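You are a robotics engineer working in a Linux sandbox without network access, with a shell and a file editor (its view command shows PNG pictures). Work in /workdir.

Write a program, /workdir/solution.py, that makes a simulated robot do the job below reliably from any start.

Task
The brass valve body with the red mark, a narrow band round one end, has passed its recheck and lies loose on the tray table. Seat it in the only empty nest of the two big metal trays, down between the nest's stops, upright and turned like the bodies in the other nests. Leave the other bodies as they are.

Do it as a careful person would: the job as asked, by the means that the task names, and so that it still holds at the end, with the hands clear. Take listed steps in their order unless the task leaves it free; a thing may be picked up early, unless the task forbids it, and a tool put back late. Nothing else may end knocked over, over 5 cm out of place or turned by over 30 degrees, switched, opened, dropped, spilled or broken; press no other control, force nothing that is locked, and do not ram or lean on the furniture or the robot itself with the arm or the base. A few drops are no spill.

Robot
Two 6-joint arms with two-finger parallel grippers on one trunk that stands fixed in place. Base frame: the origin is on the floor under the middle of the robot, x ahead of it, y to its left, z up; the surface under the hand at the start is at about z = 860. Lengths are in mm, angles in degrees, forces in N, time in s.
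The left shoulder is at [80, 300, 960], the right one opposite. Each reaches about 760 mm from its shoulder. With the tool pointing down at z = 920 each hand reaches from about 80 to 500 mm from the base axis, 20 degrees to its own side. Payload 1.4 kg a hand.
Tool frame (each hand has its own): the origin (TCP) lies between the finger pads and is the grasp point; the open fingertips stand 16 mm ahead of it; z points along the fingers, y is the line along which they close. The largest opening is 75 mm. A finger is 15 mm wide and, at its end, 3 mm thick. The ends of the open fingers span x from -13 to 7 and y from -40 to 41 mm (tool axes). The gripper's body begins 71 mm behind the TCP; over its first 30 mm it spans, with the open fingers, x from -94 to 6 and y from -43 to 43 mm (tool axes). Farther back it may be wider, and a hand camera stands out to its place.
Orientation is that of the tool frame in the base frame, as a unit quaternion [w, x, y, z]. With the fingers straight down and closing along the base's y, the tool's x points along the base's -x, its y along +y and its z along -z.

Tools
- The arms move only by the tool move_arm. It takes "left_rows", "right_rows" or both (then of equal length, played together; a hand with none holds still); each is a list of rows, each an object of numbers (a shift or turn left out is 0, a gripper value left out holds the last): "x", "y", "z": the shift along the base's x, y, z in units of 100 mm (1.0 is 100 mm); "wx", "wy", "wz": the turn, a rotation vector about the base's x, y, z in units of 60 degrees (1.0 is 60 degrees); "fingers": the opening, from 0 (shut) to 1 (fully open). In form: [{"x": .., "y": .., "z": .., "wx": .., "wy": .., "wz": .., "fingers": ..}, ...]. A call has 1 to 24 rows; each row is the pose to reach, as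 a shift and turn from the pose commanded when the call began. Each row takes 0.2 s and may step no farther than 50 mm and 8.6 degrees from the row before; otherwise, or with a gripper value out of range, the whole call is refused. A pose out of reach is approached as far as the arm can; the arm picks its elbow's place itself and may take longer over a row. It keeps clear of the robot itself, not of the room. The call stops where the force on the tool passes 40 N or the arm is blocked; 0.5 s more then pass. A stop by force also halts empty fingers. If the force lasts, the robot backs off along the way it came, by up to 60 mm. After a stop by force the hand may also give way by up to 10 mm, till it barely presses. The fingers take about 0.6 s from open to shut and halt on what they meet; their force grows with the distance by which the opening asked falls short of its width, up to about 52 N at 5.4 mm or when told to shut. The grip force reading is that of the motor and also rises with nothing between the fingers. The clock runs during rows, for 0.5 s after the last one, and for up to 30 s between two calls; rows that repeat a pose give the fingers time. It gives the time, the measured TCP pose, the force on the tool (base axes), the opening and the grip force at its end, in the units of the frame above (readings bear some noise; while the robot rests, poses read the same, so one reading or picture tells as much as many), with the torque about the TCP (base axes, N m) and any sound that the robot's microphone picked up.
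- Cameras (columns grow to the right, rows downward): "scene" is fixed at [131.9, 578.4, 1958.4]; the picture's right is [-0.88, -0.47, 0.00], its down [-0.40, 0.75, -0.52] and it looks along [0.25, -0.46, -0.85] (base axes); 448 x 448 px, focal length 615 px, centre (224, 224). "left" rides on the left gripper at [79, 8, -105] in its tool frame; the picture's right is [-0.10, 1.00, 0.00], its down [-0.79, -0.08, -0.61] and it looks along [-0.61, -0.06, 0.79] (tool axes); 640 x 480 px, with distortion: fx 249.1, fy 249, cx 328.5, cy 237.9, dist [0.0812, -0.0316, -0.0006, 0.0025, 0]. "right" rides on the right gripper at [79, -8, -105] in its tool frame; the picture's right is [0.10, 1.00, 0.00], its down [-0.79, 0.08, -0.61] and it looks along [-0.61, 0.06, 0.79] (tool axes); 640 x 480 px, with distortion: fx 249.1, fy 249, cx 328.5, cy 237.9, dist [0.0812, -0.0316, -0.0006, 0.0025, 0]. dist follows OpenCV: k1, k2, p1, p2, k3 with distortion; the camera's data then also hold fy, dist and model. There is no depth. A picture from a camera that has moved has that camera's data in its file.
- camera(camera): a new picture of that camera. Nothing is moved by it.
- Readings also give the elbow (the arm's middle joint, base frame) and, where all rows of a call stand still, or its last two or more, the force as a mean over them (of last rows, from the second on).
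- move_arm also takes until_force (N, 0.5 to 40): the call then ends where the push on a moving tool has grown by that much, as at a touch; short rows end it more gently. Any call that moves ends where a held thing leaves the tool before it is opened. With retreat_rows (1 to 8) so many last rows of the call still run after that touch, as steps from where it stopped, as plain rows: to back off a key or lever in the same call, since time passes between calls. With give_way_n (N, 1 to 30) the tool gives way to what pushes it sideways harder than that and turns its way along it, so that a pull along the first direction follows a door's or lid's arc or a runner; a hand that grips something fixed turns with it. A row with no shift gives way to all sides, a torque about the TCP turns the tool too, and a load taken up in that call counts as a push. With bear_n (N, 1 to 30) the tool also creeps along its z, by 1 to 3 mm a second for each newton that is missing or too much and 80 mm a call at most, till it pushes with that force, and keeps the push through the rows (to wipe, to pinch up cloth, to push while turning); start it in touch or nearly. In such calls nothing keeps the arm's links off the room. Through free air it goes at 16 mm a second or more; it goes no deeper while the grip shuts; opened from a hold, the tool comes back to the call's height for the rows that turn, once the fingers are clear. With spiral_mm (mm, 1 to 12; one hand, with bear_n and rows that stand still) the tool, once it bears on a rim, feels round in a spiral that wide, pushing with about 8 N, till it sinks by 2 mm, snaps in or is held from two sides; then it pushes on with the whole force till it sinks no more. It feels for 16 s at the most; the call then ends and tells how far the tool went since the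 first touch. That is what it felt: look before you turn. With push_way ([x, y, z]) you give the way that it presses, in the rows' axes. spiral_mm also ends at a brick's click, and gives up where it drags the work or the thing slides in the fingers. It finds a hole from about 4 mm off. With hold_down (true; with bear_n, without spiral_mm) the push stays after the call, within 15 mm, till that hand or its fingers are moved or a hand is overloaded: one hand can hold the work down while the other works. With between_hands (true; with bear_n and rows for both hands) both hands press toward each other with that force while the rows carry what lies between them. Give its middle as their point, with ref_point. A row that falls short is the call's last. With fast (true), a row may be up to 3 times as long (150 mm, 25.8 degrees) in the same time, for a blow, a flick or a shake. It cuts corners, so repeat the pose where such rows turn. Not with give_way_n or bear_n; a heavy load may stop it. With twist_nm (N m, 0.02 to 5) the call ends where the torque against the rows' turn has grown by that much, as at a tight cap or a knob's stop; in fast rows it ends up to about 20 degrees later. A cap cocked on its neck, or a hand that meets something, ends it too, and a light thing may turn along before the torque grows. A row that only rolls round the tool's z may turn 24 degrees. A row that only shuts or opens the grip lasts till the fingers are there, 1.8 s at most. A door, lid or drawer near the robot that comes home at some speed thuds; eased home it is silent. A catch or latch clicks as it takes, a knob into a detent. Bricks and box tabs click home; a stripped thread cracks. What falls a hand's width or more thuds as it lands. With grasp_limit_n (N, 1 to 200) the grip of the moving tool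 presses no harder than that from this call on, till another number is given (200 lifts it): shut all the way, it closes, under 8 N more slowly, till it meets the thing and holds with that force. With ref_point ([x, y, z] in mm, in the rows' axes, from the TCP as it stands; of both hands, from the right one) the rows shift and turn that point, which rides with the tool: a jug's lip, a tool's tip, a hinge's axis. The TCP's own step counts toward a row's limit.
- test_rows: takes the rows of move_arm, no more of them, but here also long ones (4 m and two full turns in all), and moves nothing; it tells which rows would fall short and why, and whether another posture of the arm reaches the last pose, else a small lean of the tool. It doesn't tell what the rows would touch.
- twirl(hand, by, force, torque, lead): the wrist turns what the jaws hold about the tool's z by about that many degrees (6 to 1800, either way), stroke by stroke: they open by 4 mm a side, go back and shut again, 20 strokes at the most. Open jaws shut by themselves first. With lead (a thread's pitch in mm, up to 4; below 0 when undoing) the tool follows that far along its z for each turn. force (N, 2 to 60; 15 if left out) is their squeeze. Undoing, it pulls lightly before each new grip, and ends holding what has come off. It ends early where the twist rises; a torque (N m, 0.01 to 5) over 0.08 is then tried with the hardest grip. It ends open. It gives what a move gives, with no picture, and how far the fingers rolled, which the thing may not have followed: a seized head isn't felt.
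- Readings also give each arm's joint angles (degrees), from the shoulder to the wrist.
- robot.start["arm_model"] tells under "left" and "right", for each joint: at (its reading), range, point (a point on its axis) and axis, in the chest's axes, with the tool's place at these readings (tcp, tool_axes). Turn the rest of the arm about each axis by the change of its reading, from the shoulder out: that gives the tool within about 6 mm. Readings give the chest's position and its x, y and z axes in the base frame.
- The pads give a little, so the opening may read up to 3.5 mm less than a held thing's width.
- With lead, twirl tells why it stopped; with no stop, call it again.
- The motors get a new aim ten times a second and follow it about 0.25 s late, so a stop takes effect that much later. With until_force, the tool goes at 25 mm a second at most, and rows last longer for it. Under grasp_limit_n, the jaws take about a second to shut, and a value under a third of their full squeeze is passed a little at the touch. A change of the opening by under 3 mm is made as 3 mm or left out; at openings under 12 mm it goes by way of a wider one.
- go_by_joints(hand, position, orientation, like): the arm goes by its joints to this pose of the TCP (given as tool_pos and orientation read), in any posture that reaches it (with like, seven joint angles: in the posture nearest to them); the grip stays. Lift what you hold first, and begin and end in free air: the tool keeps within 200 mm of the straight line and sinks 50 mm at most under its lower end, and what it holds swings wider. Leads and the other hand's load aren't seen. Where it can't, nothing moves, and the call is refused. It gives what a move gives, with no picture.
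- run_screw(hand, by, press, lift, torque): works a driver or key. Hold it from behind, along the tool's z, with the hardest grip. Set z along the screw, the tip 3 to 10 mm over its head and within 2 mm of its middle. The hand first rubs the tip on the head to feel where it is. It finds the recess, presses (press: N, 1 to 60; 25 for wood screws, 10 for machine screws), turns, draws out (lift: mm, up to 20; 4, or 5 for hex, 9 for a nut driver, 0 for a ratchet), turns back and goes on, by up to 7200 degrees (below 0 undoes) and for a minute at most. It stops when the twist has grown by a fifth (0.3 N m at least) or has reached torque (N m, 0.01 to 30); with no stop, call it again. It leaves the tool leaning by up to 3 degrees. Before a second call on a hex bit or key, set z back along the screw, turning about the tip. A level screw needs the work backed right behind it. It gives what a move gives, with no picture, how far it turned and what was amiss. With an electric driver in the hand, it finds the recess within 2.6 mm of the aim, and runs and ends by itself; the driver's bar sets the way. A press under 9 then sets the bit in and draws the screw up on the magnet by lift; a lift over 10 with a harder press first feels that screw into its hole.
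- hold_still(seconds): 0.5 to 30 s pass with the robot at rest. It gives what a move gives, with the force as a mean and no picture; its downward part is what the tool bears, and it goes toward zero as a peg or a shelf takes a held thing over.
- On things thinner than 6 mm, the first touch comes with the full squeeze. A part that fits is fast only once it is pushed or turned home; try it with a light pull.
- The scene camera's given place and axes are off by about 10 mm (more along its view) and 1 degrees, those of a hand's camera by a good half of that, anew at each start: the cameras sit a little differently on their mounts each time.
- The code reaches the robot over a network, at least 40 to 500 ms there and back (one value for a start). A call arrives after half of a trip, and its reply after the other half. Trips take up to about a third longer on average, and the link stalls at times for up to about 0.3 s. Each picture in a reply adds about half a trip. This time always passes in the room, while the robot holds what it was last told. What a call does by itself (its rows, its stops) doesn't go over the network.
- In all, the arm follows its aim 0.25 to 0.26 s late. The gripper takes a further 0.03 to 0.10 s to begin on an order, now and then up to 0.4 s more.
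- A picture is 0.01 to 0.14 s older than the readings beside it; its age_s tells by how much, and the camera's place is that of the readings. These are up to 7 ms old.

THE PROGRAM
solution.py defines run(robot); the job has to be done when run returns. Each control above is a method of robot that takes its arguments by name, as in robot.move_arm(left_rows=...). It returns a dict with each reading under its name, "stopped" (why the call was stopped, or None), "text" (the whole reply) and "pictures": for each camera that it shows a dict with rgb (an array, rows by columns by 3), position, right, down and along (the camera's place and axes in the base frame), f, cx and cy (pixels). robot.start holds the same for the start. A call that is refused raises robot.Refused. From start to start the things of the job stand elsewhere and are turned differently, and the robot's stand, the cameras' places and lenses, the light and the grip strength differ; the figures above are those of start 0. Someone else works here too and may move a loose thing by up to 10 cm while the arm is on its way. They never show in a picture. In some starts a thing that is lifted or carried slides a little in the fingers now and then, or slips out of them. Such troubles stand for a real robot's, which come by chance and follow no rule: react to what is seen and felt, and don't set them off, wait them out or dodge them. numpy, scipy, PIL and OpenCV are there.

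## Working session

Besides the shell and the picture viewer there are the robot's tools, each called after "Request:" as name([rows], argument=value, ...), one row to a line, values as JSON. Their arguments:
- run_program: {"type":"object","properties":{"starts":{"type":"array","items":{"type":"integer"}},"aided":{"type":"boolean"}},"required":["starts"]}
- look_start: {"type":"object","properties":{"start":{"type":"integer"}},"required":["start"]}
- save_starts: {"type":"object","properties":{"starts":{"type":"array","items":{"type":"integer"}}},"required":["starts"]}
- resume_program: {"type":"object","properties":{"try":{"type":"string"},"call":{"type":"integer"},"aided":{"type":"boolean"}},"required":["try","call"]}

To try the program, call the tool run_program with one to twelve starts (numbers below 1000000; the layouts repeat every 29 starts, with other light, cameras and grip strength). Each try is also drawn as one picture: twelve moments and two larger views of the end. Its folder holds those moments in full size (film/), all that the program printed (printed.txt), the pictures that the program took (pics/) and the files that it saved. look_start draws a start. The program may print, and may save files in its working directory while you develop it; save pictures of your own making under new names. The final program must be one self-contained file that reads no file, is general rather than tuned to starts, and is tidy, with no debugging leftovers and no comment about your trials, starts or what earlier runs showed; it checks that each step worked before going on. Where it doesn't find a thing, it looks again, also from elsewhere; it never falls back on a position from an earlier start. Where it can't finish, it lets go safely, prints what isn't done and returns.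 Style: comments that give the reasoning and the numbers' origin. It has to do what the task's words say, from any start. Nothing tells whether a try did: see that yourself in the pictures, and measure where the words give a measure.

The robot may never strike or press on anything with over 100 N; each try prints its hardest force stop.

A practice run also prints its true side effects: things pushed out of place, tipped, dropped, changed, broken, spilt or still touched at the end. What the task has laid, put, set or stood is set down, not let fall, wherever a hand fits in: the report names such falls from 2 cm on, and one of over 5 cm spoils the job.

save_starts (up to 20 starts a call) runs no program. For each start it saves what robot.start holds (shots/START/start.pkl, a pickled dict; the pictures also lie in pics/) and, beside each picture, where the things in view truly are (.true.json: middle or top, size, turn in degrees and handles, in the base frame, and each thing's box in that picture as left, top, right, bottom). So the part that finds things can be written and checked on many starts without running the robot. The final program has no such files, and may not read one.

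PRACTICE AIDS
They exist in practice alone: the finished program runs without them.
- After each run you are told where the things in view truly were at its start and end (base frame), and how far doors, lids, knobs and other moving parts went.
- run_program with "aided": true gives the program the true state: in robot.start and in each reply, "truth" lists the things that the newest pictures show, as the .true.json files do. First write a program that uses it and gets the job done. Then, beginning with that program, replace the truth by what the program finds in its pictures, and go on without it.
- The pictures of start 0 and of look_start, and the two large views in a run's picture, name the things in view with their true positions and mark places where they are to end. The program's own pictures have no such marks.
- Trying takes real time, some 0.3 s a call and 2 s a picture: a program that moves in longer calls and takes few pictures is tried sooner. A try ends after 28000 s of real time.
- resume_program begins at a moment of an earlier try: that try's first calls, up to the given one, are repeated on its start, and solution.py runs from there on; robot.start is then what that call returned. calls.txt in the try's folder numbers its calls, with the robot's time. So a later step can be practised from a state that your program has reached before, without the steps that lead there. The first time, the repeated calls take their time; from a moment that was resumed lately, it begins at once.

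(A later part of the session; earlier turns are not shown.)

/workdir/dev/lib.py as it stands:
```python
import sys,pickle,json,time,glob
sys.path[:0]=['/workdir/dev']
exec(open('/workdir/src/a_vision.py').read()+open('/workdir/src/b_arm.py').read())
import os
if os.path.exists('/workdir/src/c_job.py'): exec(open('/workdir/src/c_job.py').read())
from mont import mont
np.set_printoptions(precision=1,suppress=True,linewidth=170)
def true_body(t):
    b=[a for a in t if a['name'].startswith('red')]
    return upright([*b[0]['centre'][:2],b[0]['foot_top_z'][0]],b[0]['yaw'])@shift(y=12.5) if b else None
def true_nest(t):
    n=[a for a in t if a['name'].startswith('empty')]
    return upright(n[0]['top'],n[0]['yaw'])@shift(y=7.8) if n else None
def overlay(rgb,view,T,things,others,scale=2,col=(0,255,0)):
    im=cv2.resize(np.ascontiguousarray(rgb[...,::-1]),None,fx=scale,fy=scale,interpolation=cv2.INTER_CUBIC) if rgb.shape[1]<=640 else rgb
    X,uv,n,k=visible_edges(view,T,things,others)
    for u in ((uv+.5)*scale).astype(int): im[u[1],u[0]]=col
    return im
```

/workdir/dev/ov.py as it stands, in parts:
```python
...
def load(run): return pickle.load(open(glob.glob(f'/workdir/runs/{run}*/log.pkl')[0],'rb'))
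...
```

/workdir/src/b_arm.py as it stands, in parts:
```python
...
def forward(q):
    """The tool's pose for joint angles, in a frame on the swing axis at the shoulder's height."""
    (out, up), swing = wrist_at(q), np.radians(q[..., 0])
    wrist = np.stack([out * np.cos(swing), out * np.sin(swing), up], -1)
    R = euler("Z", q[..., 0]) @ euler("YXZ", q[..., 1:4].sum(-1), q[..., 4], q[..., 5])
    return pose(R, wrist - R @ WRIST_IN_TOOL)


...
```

```bash
cd /workdir; n=$(grep -n "DROP" runs/015_start21/trace.txt | cut -d: -f1); sed -n "$((n-3)),$((n+100))p" runs/015_start21/trace.txt | grep -v "calib\|  body.*score 0.0\|tray" | cut -c1-150 | head -70
```

```text
  HOLD [ 1.1 -0.1 38. ] [-148.2    0.    51.7] in nest [ -2.  110.3  18.8  -3.    2.6  -0.3]
  move l [596.4  57.4 937.8] [-57.7  54.8] err [0.9 0.7 1.2] 0.6 q [-17.  41.  58.  34.  31.  26.] drift [ 0.1  0.1 -0.2  0.1  0.1  0.1] w 27.7 F [-12
DROP 45 -1.0518833982094717
TEXT left hand out of reach, approached as far as the arm can row 1 (row 1: the arm can't take that pose from this posture; short by 0.0 mm and 3.0 de
  bear 0.0 [597.7  58.1 939.4] [-57.1  -1.   52.5]
  fingers 1 75.0 0.1 [597.6  58.1 939.2]
  move l [584.8  77.9 970.6] [-57.   52.6] err [ 3.6 -1.6 -3.1] 2.4 q [-16.  41.  49.  50.  31.  27.] drift [ 0.2 -1.5  2.  -2.   0.4  0.2] w 75.0 F [
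  move l [493.5 102.6 990. ] [-24.5  30. ] err [4.7 0.2 2.5] 1.2 q [-24.  29.  54.  68.   0.  -1.] drift [-0.1 -2.   2.  -2.  -0.1  0.4] w 75.0 F [1.2
#pic 36 call 31 left ([592.0, 67.0, 909.0], 91.0, 15)
  body 37 score 1.55 sup 0.7 band 0.74 moved [  8.3  -1.6  -0.1 -13.8   0.5  -5.3] at [594.3  60.4 879.9] 90.7 tilt 14
PLAN body [584.2  60.2 878.7] 91 left turn 250 lean 52 nest
  move l [551.8  75.3 989.9] [-19.3  40. ] err [ 2.9 -0.2  7.6] 1.1 q [-25.  35.  48.  59.  -4.  -5.] drift [-0.4 -2.   2.  -2.  -0.6  0.6] w 75.0 F [
#pic 39 call 33 left ([592.0, 67.0, 909.0], 91.0, 15)
  body 40 score 1.47 sup 0.67 band 0.78 moved [-1.4 -1.3 -0.7 -0.6  0.1  0.8] at [595.7  59.  879.6] 91.5 tilt 14
PLAN body [585.2  58.9 878.3] 91 left turn 250 lean 52 nest
  move l [582.6  59.8 950.7] [-18.5  52. ] err [ 1.9 -1.8  8. ] 0.6 q [-26.  33.  66.  30.  -6.  -5.] drift [-0.4 -2.   2.  -2.  -0.9  0.7] w 75.0 F [
  move l [582.6  59.8 950.7] [-18.5  52. ] err [ 1.4 -1.5  9.1] 0.4 q [-26.  33.  66.  30.  -6.  -5.] drift [-0.4 -2.   2.  -2.  -1.   0.9] w 75.0 F [
  move l [582.6  59.8 950.7] [-18.5  52. ] err [ 2.2 -0.6  9.4] 0.4 q [-26.  33.  66.  30.  -7.  -5.] drift [-0.5 -2.   2.  -2.  -1.1  1.1] w 75.0 F [
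  move l [582.6  59.8 950.7] [-18.5  52. ] err [ 1.8 -1.1 10.6] 0.3 q [-26.  33.  66.  30.  -7.  -5.] drift [-0.5 -2.   2.  -2.  -1.   1. ] w 75.0 F [
#pic 45 call 38 left ([592.0, 67.0, 909.0], 91.0, 15)
  body 46 score 1.25 sup 0.66 band 0.83 moved [-1.1 -0.2  2.6 -0.2  0.3  0.2] at [595.4  57.9 882.2] 91.6 tilt 15
  move l [582.   58.9 923.2] [-18.4  52. ] err [ 1.7 -1.3  9.3] 0.3 q [-26.  34.  71.  24.  -7.  -5.] drift [-0.4 -1.9  2.  -2.  -1.   1.1] w 75.0 F [
  move l [582.   58.9 923.2] [-18.4  52. ] err [2.6 0.5 8. ] 0.2 q [-26.  34.  71.  24.  -7.  -5.] drift [-0.5 -1.8  2.  -2.  -1.   1. ] w 75.0 F [0.8
  move l [582.   58.9 923.2] [-18.4  52. ] err [ 2.2 -1.1  7. ] 0.1 q [-26.  34.  71.  24.  -7.  -5.] drift [-0.5 -1.8  2.  -2.  -1.   1. ] w 75.0 F [
  move l [582.   58.9 923.2] [-18.4  52. ] err [ 2.4 -0.3  8.7] 0.1 q [-26.  34.  70.  25.  -7.  -5.] drift [-0.6 -1.8  2.  -2.  -1.1  0.9] w 75.0 F [
#pic 51 call 43 left ([592.0, 67.0, 909.0], 91.0, 15)
  body 52 score 1.44 sup 0.63 band 0.85 moved [ 1.5 -0.5 -0.2  0.1 -0.1  0.2] at [595.8  59.4 882. ] 91.8 tilt 15
  move l [582.6  60.3 923.1] [-18.2  52. ] err [ 1.4 -2.6  9.6] 0.2 q [-26.  34.  70.  25.  -7.  -5.] drift [-0.5 -1.8  2.  -2.  -1.   1.1] w 75.0 F [
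  move l [582.6  60.3 923.1] [-18.2  52. ] err [ 3.1 -0.5  9. ] 0.3 q [-26.  34.  71.  24.  -7.  -5.] drift [-0.5 -1.8  2.  -2.  -0.9  1. ] w 75.0 F [
  move l [582.6  60.3 923.1] [-18.2  52. ] err [ 1.7 -2.9  8.8] 0.3 q [-26.  34.  71.  24.  -7.  -5.] drift [-0.4 -1.8  2.  -2.  -0.9  1. ] w 75.0 F [
  move l [582.6  60.3 923.1] [-18.2  52. ] err [ 2.2 -0.   6.2] 0.2 q [-26.  34.  71.  24.  -7.  -5.] drift [-0.5 -1.8  2.  -2.  -0.9  1. ] w 75.0 F [
#pic 57 call 48 left ([592.0, 67.0, 909.0], 91.0, 15)
  body 58 score 1.44 sup 0.61 band 0.85 moved [ 1.  -0.3 -0.6  0.  -0.1  0.2] at [596.3  60.4 881.6] 92.0 tilt 15
  move l [583.   61.3 922.6] [-18.  52.] err [ 1.3 -2.   8.6] 0.2 q [-26.  34.  71.  25.  -7.  -5.] drift [-0.4 -1.8  2.  -2.  -1.   1.1] w 75.0 F [4.
  move l [583.   61.3 922.6] [-18.  52.] err [2.8 0.1 8.3] 0.2 q [-26.  34.  71.  24.  -7.  -5.] drift [-0.5 -1.8  2.  -2.  -1.   0.9] w 75.0 F [1.4, 
  move l [583.   61.3 922.6] [-18.  52.] err [ 1.9 -1.1  7.8] 0.3 q [-26.  34.  71.  24.  -7.  -5.] drift [-0.5 -1.8  2.  -2.  -1.   1.1] w 75.0 F [3.
  move l [583.   61.3 922.6] [-18.  52.] err [ 1.9 -0.2  8. ] 0.3 q [-26.  34.  70.  25.  -7.  -5.] drift [-0.5 -1.8  2.  -2.  -1.   1.1] w 75.0 F [-6
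#pic 63 call 53 left ([592.0, 67.0, 909.0], 91.0, 15)
  body 64 score 1.44 sup 0.61 band 0.84 moved [-1.6  0.7  0.2 -0.  -0.2  0.1] at [595.6  58.8 881.6] 92.1 tilt 15
  fingers 0 28.2 60.2 [584.5  59.6 930.8]
  bear 2.6 [586.7  58.5 937.8] [-18.1   0.2  52.3]
  move l [586.7  58.5 959.8] [-18.1  52.3] err [ 2.2 -0.3  7.2] 0.1 q [-26.  33.  64.  32.  -7.  -5.] drift [-0.5 -1.9  2.  -2.  -1.   1.1] w 28.2 F [
  move l [586.7  58.5 959.8] [-18.1  52.3] err [ 2.2 -0.9 10.8] 0.2 q [-26.  33.  63.  32.  -7.  -5.] drift [-0.5 -2.   2.  -2.  -1.1  1.1] w 28.2 F [
  move l [586.7  58.5 959.8] [-18.1  52.3] err [ 2.7 -1.5 11.5] 0.4 q [-26.  33.  63.  32.  -8.  -5.] drift [-0.5 -2.   2.  -2.  -1.   1.2] w 28.2 F [
  move l [586.7  58.5 959.8] [-18.1  52.3] err [ 3.1 -0.7 12. ] 0.7 q [-26.  33.  64.  32.  -7.  -5.] drift [-0.6 -2.   2.  -2.  -1.1  1.1] w 28.2 F [
#pic 69 call 60 left ([597.0, 63.0, 948.0], 89.0, 15)
  held 70 sup 0.51 moved [-0.8  0.3 -0.4  2.   0.7 -1.5]
  HOLD [ 0.3 -0.2 50.1] [-108.1   -3.3   39.7] in nest 
  move l [527.6  56.9 949.4] [-18.   45.9] err [ 2.6 -1.6  8.9] 0.6 q [-28.  26.  74.  35.  -5.  -9.] drift [-0.6 -2.   2.  -2.  -1.3  1. ] w 28.2 F [
  move l [527.6  56.9 949.4] [-18.   45.9] err [ 3.1 -0.6 10.4] 0.6 q [-28.  25.  74.  35.  -6.  -9.] drift [-0.7 -1.9  2.  -2.  -1.4  0.9] w 28.2 F [
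  move l [527.6  56.9 949.4] [-18.   45.9] err [ 3.5 -1.4  8.5] 0.7 q [-28.  26.  74.  35.  -6. -10.] drift [-0.7 -1.9  2.  -2.  -1.4  0.9] w 28.2 F [
  move l [527.6  56.9 949.4] [-18.   45.9] err [ 2.5 -2.1  7.5] 0.7 q [-28.  25.  75.  34.  -6. -10.] drift [-0.7 -1.9  2.  -2.  -1.5  0.8] w 28.2 F [
#pic 75 call 65 left ([535.0, 62.0, 932.0], 90.0, 8)
  held 76 sup 0.59 moved [ 0.1  0.   0.5 -1.   0.2  0.3]
  HOLD [ 0.  -1.1 49.7] [-108.4   -3.4   38.7] in nest [  0.  107.6  26.5  -7.4   2.    0.3]
  move l [637.7  56.2 949. ] [-18.8  46.8] err [ 4.8 -3.9 11.3] 0.6 q [-23.  55.  24.  54.  -2.  -6.] drift [-0.5 -2.   2.  -2.  -1.1  0.9] w 28.2 F [
  move l [637.7  56.2 949. ] [-18.8  46.8] err [ 4.1 -2.6  7.7] 0.4 q [-23.  55.  26.  54.  -1.  -6.] drift [-0.4 -2.   2.  -2.  -0.9  0.8] w 28.2 F [
  move l [637.7  56.2 949. ] [-18.8  46.8] err [ 5.4 -2.8 15.9] 0.8 q [-23.  55.  24.  54.  -1.  -6.] drift [-0.4 -2.   2.  -2.  -0.9  0.8] w 28.2 F [
  move l [637.7  56.2 949. ] [-18.8  46.8] err [ 5.4 -2.  13.4] 0.6 q [-23.  55.  25.  54.  -1.  -6.] drift [-0.4 -2.   2.  -2.  -0.8  0.8] w 28.2 F [
#pic 82 call 70 left ([650.0, 57.0, 939.0], 89.0, 9)
  held 83 sup 0.47 moved [-0.1 -0.  -0.2  0.4 -0.1 -0. ]
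  HOLD [ 0.2 -0.8 49.9] [-108.4   -3.4   39.1] in nest [-5.4 -9.1 32.3 -7.5  2.5 -0.3]
  move l [636.   59.1 949. ] [-18.6  45.4] err [ 5.5 -3.1 15.6] 1.0 q [-22.  56.  21.  57.  -1.  -6.] drift [-0.4 -2.   2.  -2.  -0.8  0.9] w 28.2 F [
  move l [636.   59.1 949. ] [-18.6  45.4] err [ 4.9 -1.8  7.5] 0.2 q [-22.  56.  22.  57.  -1.  -6.] drift [-0.4 -2.   2.  -2.  -0.8  0.7] w 28.2 F [
  move l [636.   59.1 949. ] [-18.6  45.4] err [ 5.1 -3.9 14.7] 1.1 q [-23.  56.  22.  56.  -1.  -6.] drift [-0.3 -2.   2.  -2.  -0.9  0.8] w 28.2 F [
  move l [636.   59.1 949. ] [-18.6  45.4] err [ 5.4 -1.6 18. ] 1.0 q [-22.  56.  21.  57.  -1.  -6.] drift [-0.4 -2.   2.  -2.  -1.   0.8] w 28.2 F [
#pic 89 call 75 left ([649.0, 60.0, 943.0], 89.0, 8)
  held 90 sup 0.53 moved [ 0.1  0.1 -0.1  0.3 -0.1  0.2]
  HOLD [ 0.2 -0.6 49.9] [-108.5   -3.4   39.4] in nest [-2.2 -7.2 36.3 -6.4  2.3  0.1]
  move l [635.5  59.7 949.2] [-18.8  45.5] err [ 3.7 -3.3 13.6] 0.3 q [-23.  55.  23.  57.  -1.  -6.] drift [-0.3 -2.   2.  -2.  -0.9  0.8] w 28.2 F [
```

```bash
cd /workdir; grep -h "TEXT" runs/01[45]*/trace.txt | cut -c1-700 | sort | uniq -c | sort -rn | head -8; n=$(grep -n "DROP" runs/015_start21/trace.txt | cut -d: -f1); sed -n "$((n-1)),$((n+6))p" runs/015_start21/trace.txt | cut -c1-220; sed -n 24,33p runs/015_start21/calls.txt; grep -A4 DROP runs/015_start1[579]/trace.txt runs/015_start20/trace.txt | cut -c1-220 | cut -d- -f2-
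```

```text
      1 TEXT left hand out of reach, approached as far as the arm can row 1 (row 1: the arm can't take that pose from this posture; short by 0.0 mm and 3.0 degrees)
  move l [596.4  57.4 937.8] [-57.7  54.8] err [0.9 0.7 1.2] 0.6 q [-17.  41.  58.  34.  31.  26.] drift [ 0.1  0.1 -0.2  0.1  0.1  0.1] w 27.7 F [-12.3, 2.5, -4.2] 
DROP 45 -1.0518833982094717
TEXT left hand out of reach, approached as far as the arm can row 1 (row 1: the arm can't take that pose from this posture; short by 0.0 mm and 3.0 degrees)
  bear 0.0 [597.7  58.1 939.4] [-57.1  -1.   52.5]
  fingers 1 75.0 0.1 [597.6  58.1 939.2]
  move l [584.8  77.9 970.6] [-57.   52.6] err [ 3.6 -1.6 -3.1] 2.4 q [-16.  41.  49.  50.  31.  27.] drift [ 0.2 -1.5  2.  -2.   0.4  0.2] w 75.0 F [1.3, -1.8, -1.8] 
  move l [493.5 102.6 990. ] [-24.5  30. ] err [4.7 0.2 2.5] 1.2 q [-24.  29.  54.  68.   0.  -1.] drift [-0.1 -2.   2.  -2.  -0.1  0.4] w 75.0 F [1.2, -0.9, -1.9] 
#pic 36 call 31 left ([592.0, 67.0, 909.0], 91.0, 15)
24 55.6 s camera
25 62.0 s move_arm
26 63.6 s move_arm
27 64.8 s move_arm
28 65.8 s move_arm
29 67.3 s move_arm
30 69.9 s move_arm
31 70.0 s camera
32 72.5 s move_arm
33 72.5 s camera
1.6331927007296598
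  fingers 1 74.9 0.1 [610.    8.8 952.8]
  bear 0.0 [610.1   8.6 952.7] [-16.3   0.3  65.4]
  fingers 1 74.9 0.2 [610.    8.5 952.8]
  move l [594.   13.2 970.6] [-16.3  65.4] err [ 2.9 -0.5  0. ] 0.2 q [-32.  34.  71.  11. -13.  -6.] drift [ 0.  -0.   0.1 -0.   0.   0.2] w 74.9 F [5.7, -2.0, 0.2] 
-
3.5131799525505736
  fingers 1 74.9 0.0 [597.5   9.7 953.5]
  bear 0.0 [597.1   9.3 953.4] [-29.    0.8  54.1]
  fingers 1 74.9 0.1 [597.1   9.3 953.4]
  move l [585.4  15.8 970.6] [-29.   54.1] err [ 0.2  0.1 -0.9] 0.3 q [-28.  36.  59.  28.   0.  -2.] drift [ 0.   0.3 -0.6  0.7  0.   0. ] w 74.9 F [6.0, -3.9, 0.1] 
-
2.050429317327425
  fingers 1 75.1 0.0 [577.9 118.7 957.4]
  bear 0.0 [577.4 118.9 957.1] [ 1.2 -1.1 52.1]
  fingers 1 75.1 0.2 [577.3 118.8 956.9]
  move l [567.2 118.6 970.6] [ 1.2 52.1] err [ 0.1  2.  -1.2] 0.3 q [-24.  26.  72.  27. -17. -19.] drift [-0.1  0.1 -0.2  0.6 -0.2 -0.2] w 75.1 F [3.4, -1.9, 0.4] 
-
runs/015_start20/trace.txt:DROP 12 2.0583204881303687
  fingers 1 75.0 0.2 [663.2  16.3 957.9]
  bear 0.0 [661.7  15.7 954.7] [30.  -0.4 64.5]
  fingers 1 75.0 0.1 [661.8  15.7 954.9]
  move r [649.2   8.4 970.6] [30.  64.6] err [-1.6 -0.6 -5. ] 0.8 q [27. 47. 49. 17. -2.  0.] drift [-0.1 -0.1  0.2 -0.1 -0.1 -0.1] w 75.0 F [6.7, 3.4, -0.3] 
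```

```bash
cd /workdir; cat > dev/t24.py <<'EOF'
exec(open('/workdir/dev/ov.py').read().split("if __name__")[0])
import itertools
f=open('/workdir/runs/015_start21/log.pkl','rb'); L=pickle.load(f)
for i in range(30,45):
    e=L[i]
    if e[0]=='move':
        C,Q=forward(e[4]),forward(e[3]); print(i,e[1],'cmd-q',e[4]-e[3],'cart',C[:3,3]-Q[:3,3],Rotation.from_matrix(C[:3,:3]@Q[:3,:3].T).as_rotvec(degrees=True),e[8])
print(L[34][9]['text'])
EOF
python3 dev/t24.py; ls -la runs/015_start21/log.pkl; du -sh runs
```

```text
33 left cmd-q [ 0.2  0.  -1.4 -1.2  1.2  0.4] cart [ 8.  -3.4 13.5] [-1.4 -2.5 -0.9] 27.7
34 left cmd-q [ 0.4 -3.9  6.  -4.4  1.   0.6] cart [-5.5  3.5  7.6] [-1.1 -2.4 -0.6] 75.0
35 left cmd-q [-0.6 -3.8  4.8 -3.5 -0.8  0.4] cart [-5.4 -0.   7.3] [-0.3 -2.7 -0.5] 75.0
38 left cmd-q [-0.8 -2.3  5.1 -4.8 -1.4  0.4] cart [-1.4 -2.1 -2.5] [ 0.4 -2.3 -0.2] 75.0
41 left cmd-q [-0.6 -1.4  4.4 -4.1 -1.3  1.2] cart [-4.6  1.  -6.1] [ 1.2 -1.7 -0.3] 75.0
42 left cmd-q [-0.6 -2.9  4.6 -4.6 -1.4  1.4] cart [-3.9  1.1  7.7] [ 0.5 -3.2 -0.3] 75.0
43 left cmd-q [-0.7 -2.9  4.7 -4.5 -1.4  1.5] cart [-4.6  0.6  7.4] [ 0.7 -3.2 -0.5] 75.0
44 left cmd-q [-0.6 -2.7  4.5 -4.4 -1.3  1.2] cart [-4.3  0.8  6.2] [ 0.5 -2.9 -0.3] 75.0
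clock: 67.3
left_tool_pos: [583.5, 79.7, 965.7]
left_orientation: [0.36, 0.418, 0.806, -0.214]
left_ft_force: [1.3, -1.8, -1.8]
left_moment: [-0.01, -0.06, 0.07]
left_gripper_width: 75.0
left_grasp_force: 0.0
left_joint angles: [16.0, 40.7, 0.0, 62.4, 35.9, 59.2, -27.2]
left_elbow: [244.9, 247.1, 1160.1]
right_tool_pos: [301.0, -381.6, 989.8]
right_orientation: [0.129, 0.154, 0.979, -0.022]
right_ft_force: [1.5, -0.4, 0.6]
right_moment: [-0.04, 0.01, 0.0]
right_gripper_width: 75.0
right_grasp_force: 0.1
right_joint angles: [-18.6, -8.1, 0.0, 109.2, 63.9, 90.0, -0.6]
right_elbow: [44.0, -294.0, 1221.0]
left joints allow a turn about the tool's z of: [90.0, -150.0]
chest position: [0.1, 0.1, 960.1]
chest axes: [[1.0, 0.0, 0.0], [0.0, 1.0, 0.0], [0.0, 0.0, 1.0]]
-rw-r--r-- 1 agent agent 391666247 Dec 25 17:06 runs/015_start21/log.pkl
1.8G	runs
```

```bash
cd /workdir; rm runs/015_start21/log.pkl; n=$(grep -n "DROP" runs/015_start17/trace.txt | cut -d: -f1); sed -n "$((n+5)),$((n+60))p" runs/015_start17/trace.txt | grep -v "calib" | cut -c1-150 | head -42; grep "#pic" runs/015_start17/trace.txt | tail -32 | cut -c1-80 | awk '{printf "%s ", $2 $5}'
```

```text
  move l [563.1  43.3 990.8] [-27.  50.] err [ 0.4  0.8 -1.4] 0.5 q [-27.  31.  60.  36.   0.  -2.] drift [-0.   0.1 -0.3  0.5  0.  -0.1] w 74.9 F [-3
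#pic 69 call 60 left ([555.0, 7.0, 895.0], 90.0, 121)
  tray 70 sup 0.69 steel 0.87 moved [ 2.6 -0.5 -0.8  0.2  0.   0.2] sites 14
  body 71 score 0.0 sup 0.29 band 0.0 moved [-16.  -19.8  14.6   4.7  -0.7  -4. ] at [645.8  -1.8 894.5] 86.3 tilt 5
  move l [504.8  59.4 990. ] [-28.4  30. ] err [-0.5  1.  -0.9] 0.3 q [-28.  36.  43.  68.   0.  -3.] drift [-0.1  0.2 -0.5  0.5  0.1 -0.1] w 74.9 F [
#pic 73 call 62 left ([555.0, 7.0, 895.0], 90.0, 121)
  body 74 score 0.0 sup 0.31 band 0.02 moved [ 3.5 -4.3 -5.2 -4.8  4.7 -3.6] at [566.5   9.7 854.8] 20.4 tilt 7
  body 75 score 0.0 sup 0.31 band 0.0 moved [-20.5   7.4  -5.    6.3   8.9  -0.2] at [564.9 -23.  855. ] 131.8 tilt 11
  body 76 score 0.0 sup 0.28 band 0.0 moved [ 1.   6.5  7.1  0.1  2.9 14.9] at [566.7   3.  867.1] -105.1 tilt 3
  body 77 score 0.0 sup 0.27 band 0.0 moved [-0.4 -6.4 -7.2  6.4  7.6 -2.6] at [566.6 -23.9 852.8] 129.4 tilt 10
  body 78 score 0.0 sup 0.23 band 0.0 moved [-2.5  2.2  1.3  0.  -0.  -1.7] at [560.   21.9 867.7] -157.7 tilt 82
  body 79 score 0.0 sup 0.23 band None moved [24.6 13.3 -6.  -0.4 -3.5  1.6] at [561.7 -31.4 855.7] -43.3 tilt 82
  body 80 score 0.0 sup 0.21 band 0.0 moved [-1.8  2.  -0.5  0.  -0.3 -1.9] at [570.6  -0.1 867.7] 58.4 tilt 82
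  body 81 score 0.0 sup 0.25 band None moved [ 6.1 19.5  7.   1.6  1.7 -0.3] at [564.5 -33.4 851.4] -49.8 tilt 80
  body 82 score 0.0 sup 0.25 band 0.01 moved [-1.  -0.1 -1.9 -0.2  0.5 -1.1] at [557.7  18.5 859.4] 23.0 tilt 20
  body 83 score 0.0 sup 0.22 band 0.05 moved [ 0.7  1.8  0.6  0.3  0.1 -1.4] at [564.2   7.9 861.1] 22.6 tilt 20
  body 84 score 0.0 sup 0.35 band 0.0 moved [  4.1   1.4  -0.6  -4.5  -4.5 -10.7] at [559.8  12.9 859. ] 13.9 tilt 12
  body 85 score 0.0 sup 0.29 band 0.01 moved [-2.6 -5.7 -5.9 -8.3  2.6 17. ] at [567.7   8.6 854.3] 39.9 tilt 16
  body 86 score 0.0 sup 0.32 band 0.0 moved [-13.6   3.2  -3.6   0.4   4.3  -3.2] at [557.5 -20.4 858.9] 129.5 tilt 21
  body 87 score 0.0 sup 0.28 band 0.0 moved [-18.5   8.4  -5.5  13.8   6.1   9.4] at [569.6 -16.  853.1] 140.2 tilt 10
  body 88 score 0.0 sup 0.21 band 0.0 moved [-2.4  1.4  0.7 -0.1 -0.2 -1.1] at [560.4  -9.2 862. ] 130.9 tilt 15
  body 89 score 0.0 sup 0.24 band None moved [-12.   -1.8  -0.7  -2.3   3.8   3.1] at [562.1  -6.3 856.9] 134.7 tilt 12
  move l [300. 380. 990.] [18. 15.] err [-0.2 -0.7  0.7] 0.2 q [18. -9. 95. 75.  0. -2.] drift [ 0.   0.1 -0.4  0.4  0.1 -0.1] w 74.9 F [2.4, 0.3, 2.1
#pic 91 call 64 scene ([555.0, 7.0, 895.0], 90.0, 121)
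  move l [470.   60.5 970. ] [-30.3  30. ] err [-1.5  2.  -1.7] 0.5 q [-30.  27.  62.  58.   0.  -3.] drift [-0.   0.2 -0.7  0.4  0.2  0. ] w 74.9 F [
#pic 93 call 66 left ([555.0, 7.0, 895.0], 90.0, 121)
  body 94 score 0.0 sup 0.32 band 0.0 moved [ 0.7  0.9  1.2  0.2 -0.   3.5] at [560.5  16.1 861.2] 15.5 tilt 0
  body 95 score 0.84 sup 0.32 band None moved [-19.3   4.1  -8.4   4.5   4.6 -12.4] at [564.8 -22.1 851.6] 119.6 tilt 6
  body 96 score 0.0 sup 0.3 band 0.0 moved [ -2.1 -10.9   1.2  -5.2  -0.6 -18. ] at [688.4 -17.3 881.2] 42.0 tilt 5
  body 97 score 0.0 sup 0.34 band 0.0 moved [-1.4 -0.8 -0.6  0.3  0.   4.6] at [638.8 -31.1 879.4] 16.6 tilt 0
  body 98 score 0.0 sup 0.34 band 0.0 moved [-6.9 -1.2  8.5 -7.  -7.9 15.8] at [566.1  19.3 872.1] -144.1 tilt 88
  body 99 score 0.89 sup 0.31 band None moved [ 23.8   6.    0.9  -8.9   4.6 -17.8] at [563.9 -29.1 863.9] -71.3 tilt 90
  body 100 score 0.79 sup 0.32 band None moved [-0.1  2.4  9.8  1.7  1.4 13. ] at [679.1  -9.3 888.7] -108.3 tilt 80
  body 101 score 0.0 sup 0.33 band 0.0 moved [-1.7 -2.1 -0.5 -0.1 -0.2  3.2] at [639.2 -18.  891.7] -164.7 tilt 82
  body 102 score 0.0 sup 0.32 band 0.0 moved [-1.  -0.4  2.3 -0.3  0.8  3.1] at [557.8  20.3 863.3] 15.2 tilt 20
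  body 103 score 0.0 sup 0.31 band None moved [ 0.6  1.5  1.5 -0.1 -0.4  1.3] at [561.7  10.3 862.1] 13.4 tilt 20
  body 104 score 0.0 sup 0.22 band None moved [ 2.1 -1.   1.9 -0.3  0.2  1.1] at [557.6  13.5 862. ] 13.1 tilt 15
  body 105 score 0.0 sup 0.26 band 0.0 moved [  0.2 -12.9   5.1  -5.6   2.5  -7.9] at [566.7   3.3 865.7] 3.4 tilt 13
  body 106 score 0.95 sup 0.41 band None moved [-18.8  -1.5  -0.1  -0.8   7.7  -4.3] at [563.6 -22.6 860.6] 129.1 tilt 21
  body 107 score 0.0 sup 0.22 band None moved [-0.3 -0.  -0.8  0.3 -0.1  2.2] at [560.5  -0.4 860.5] 134.2 tilt 20
  body 108 score 0.0 sup 0.27 band 0.0 moved [-0.5  3.3  0.3 -0.2 -0.2 -1.6] at [556.3 -11.3 861.1] 130.4 tilt 15
  body 109 score 0.0 sup 0.24 band None moved [-2.2  2.5  0.6 -0.3  0.1  0.4] at [551.2  -4.6 860.7] 132.4 tilt 15
54left 57left 60left 63left 69left 73left 91scene 93left 111left 113left 131scene 133left 151left 153left 171scene 173left 191left 193left 211left 229scene 231left 249left 251left 269scene 271left 289left 291left 309left 327scene 329left 348right 350right 
```

```bash
cd /workdir; ls; ls src dev runs | head -120; wc -l src/*.py
```

```text
__pycache__
dev
pics
runs
shots
solution.py
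src
start0
dev:
a.png
b.png
build.sh
calbody.py
calfinger.py
caltray.py
drop.py
evalres.pkl
evalset.py
exlib.py
explore1.py
explore2.py
h0.py
h1.py
h2.py
heldset.pkl
kin.py
lib.py
mkset.py
mont.py
ov.py
probe.py
sheet0.png
sheet1.png
sheet2.png
show_ports.py
showset.py
t1.py
t10.py
t11.py
t12.py
t13.py
t14.py
t15.py
t16.py
t17.py
t18.py
t19.py
t2.py
t20.py
t21.py
t22.py
t23.py
t24.py
t3.py
t4.py
t5.py
t6.py
t7.py
t8.py
t9.py
test_nest.py
test_scene.py
trayviews.pkl
var1.py
var2.py
var3.py
vis.py
wrap.py
zoomset.py

runs:
002_start1
004_start0
005_start0
006_start2
006_start4
008_start5
009_start5
010_start18
010_start5
011_start0
011_start1
011_start22
011_start7
012_start0
013_start11
013_start12
013_start14
013_start22
013_start28
013_start8
014_start10
014_start13
014_start2
014_start22
014_start3
014_start4
014_start6
014_start9
015_start15
015_start16
015_start17
015_start19
015_start20
015_start21

src:
a_vision.py
b_arm.py
c_job.py
  660 src/a_vision.py
  206 src/b_arm.py
  599 src/c_job.py
 1465 total
```

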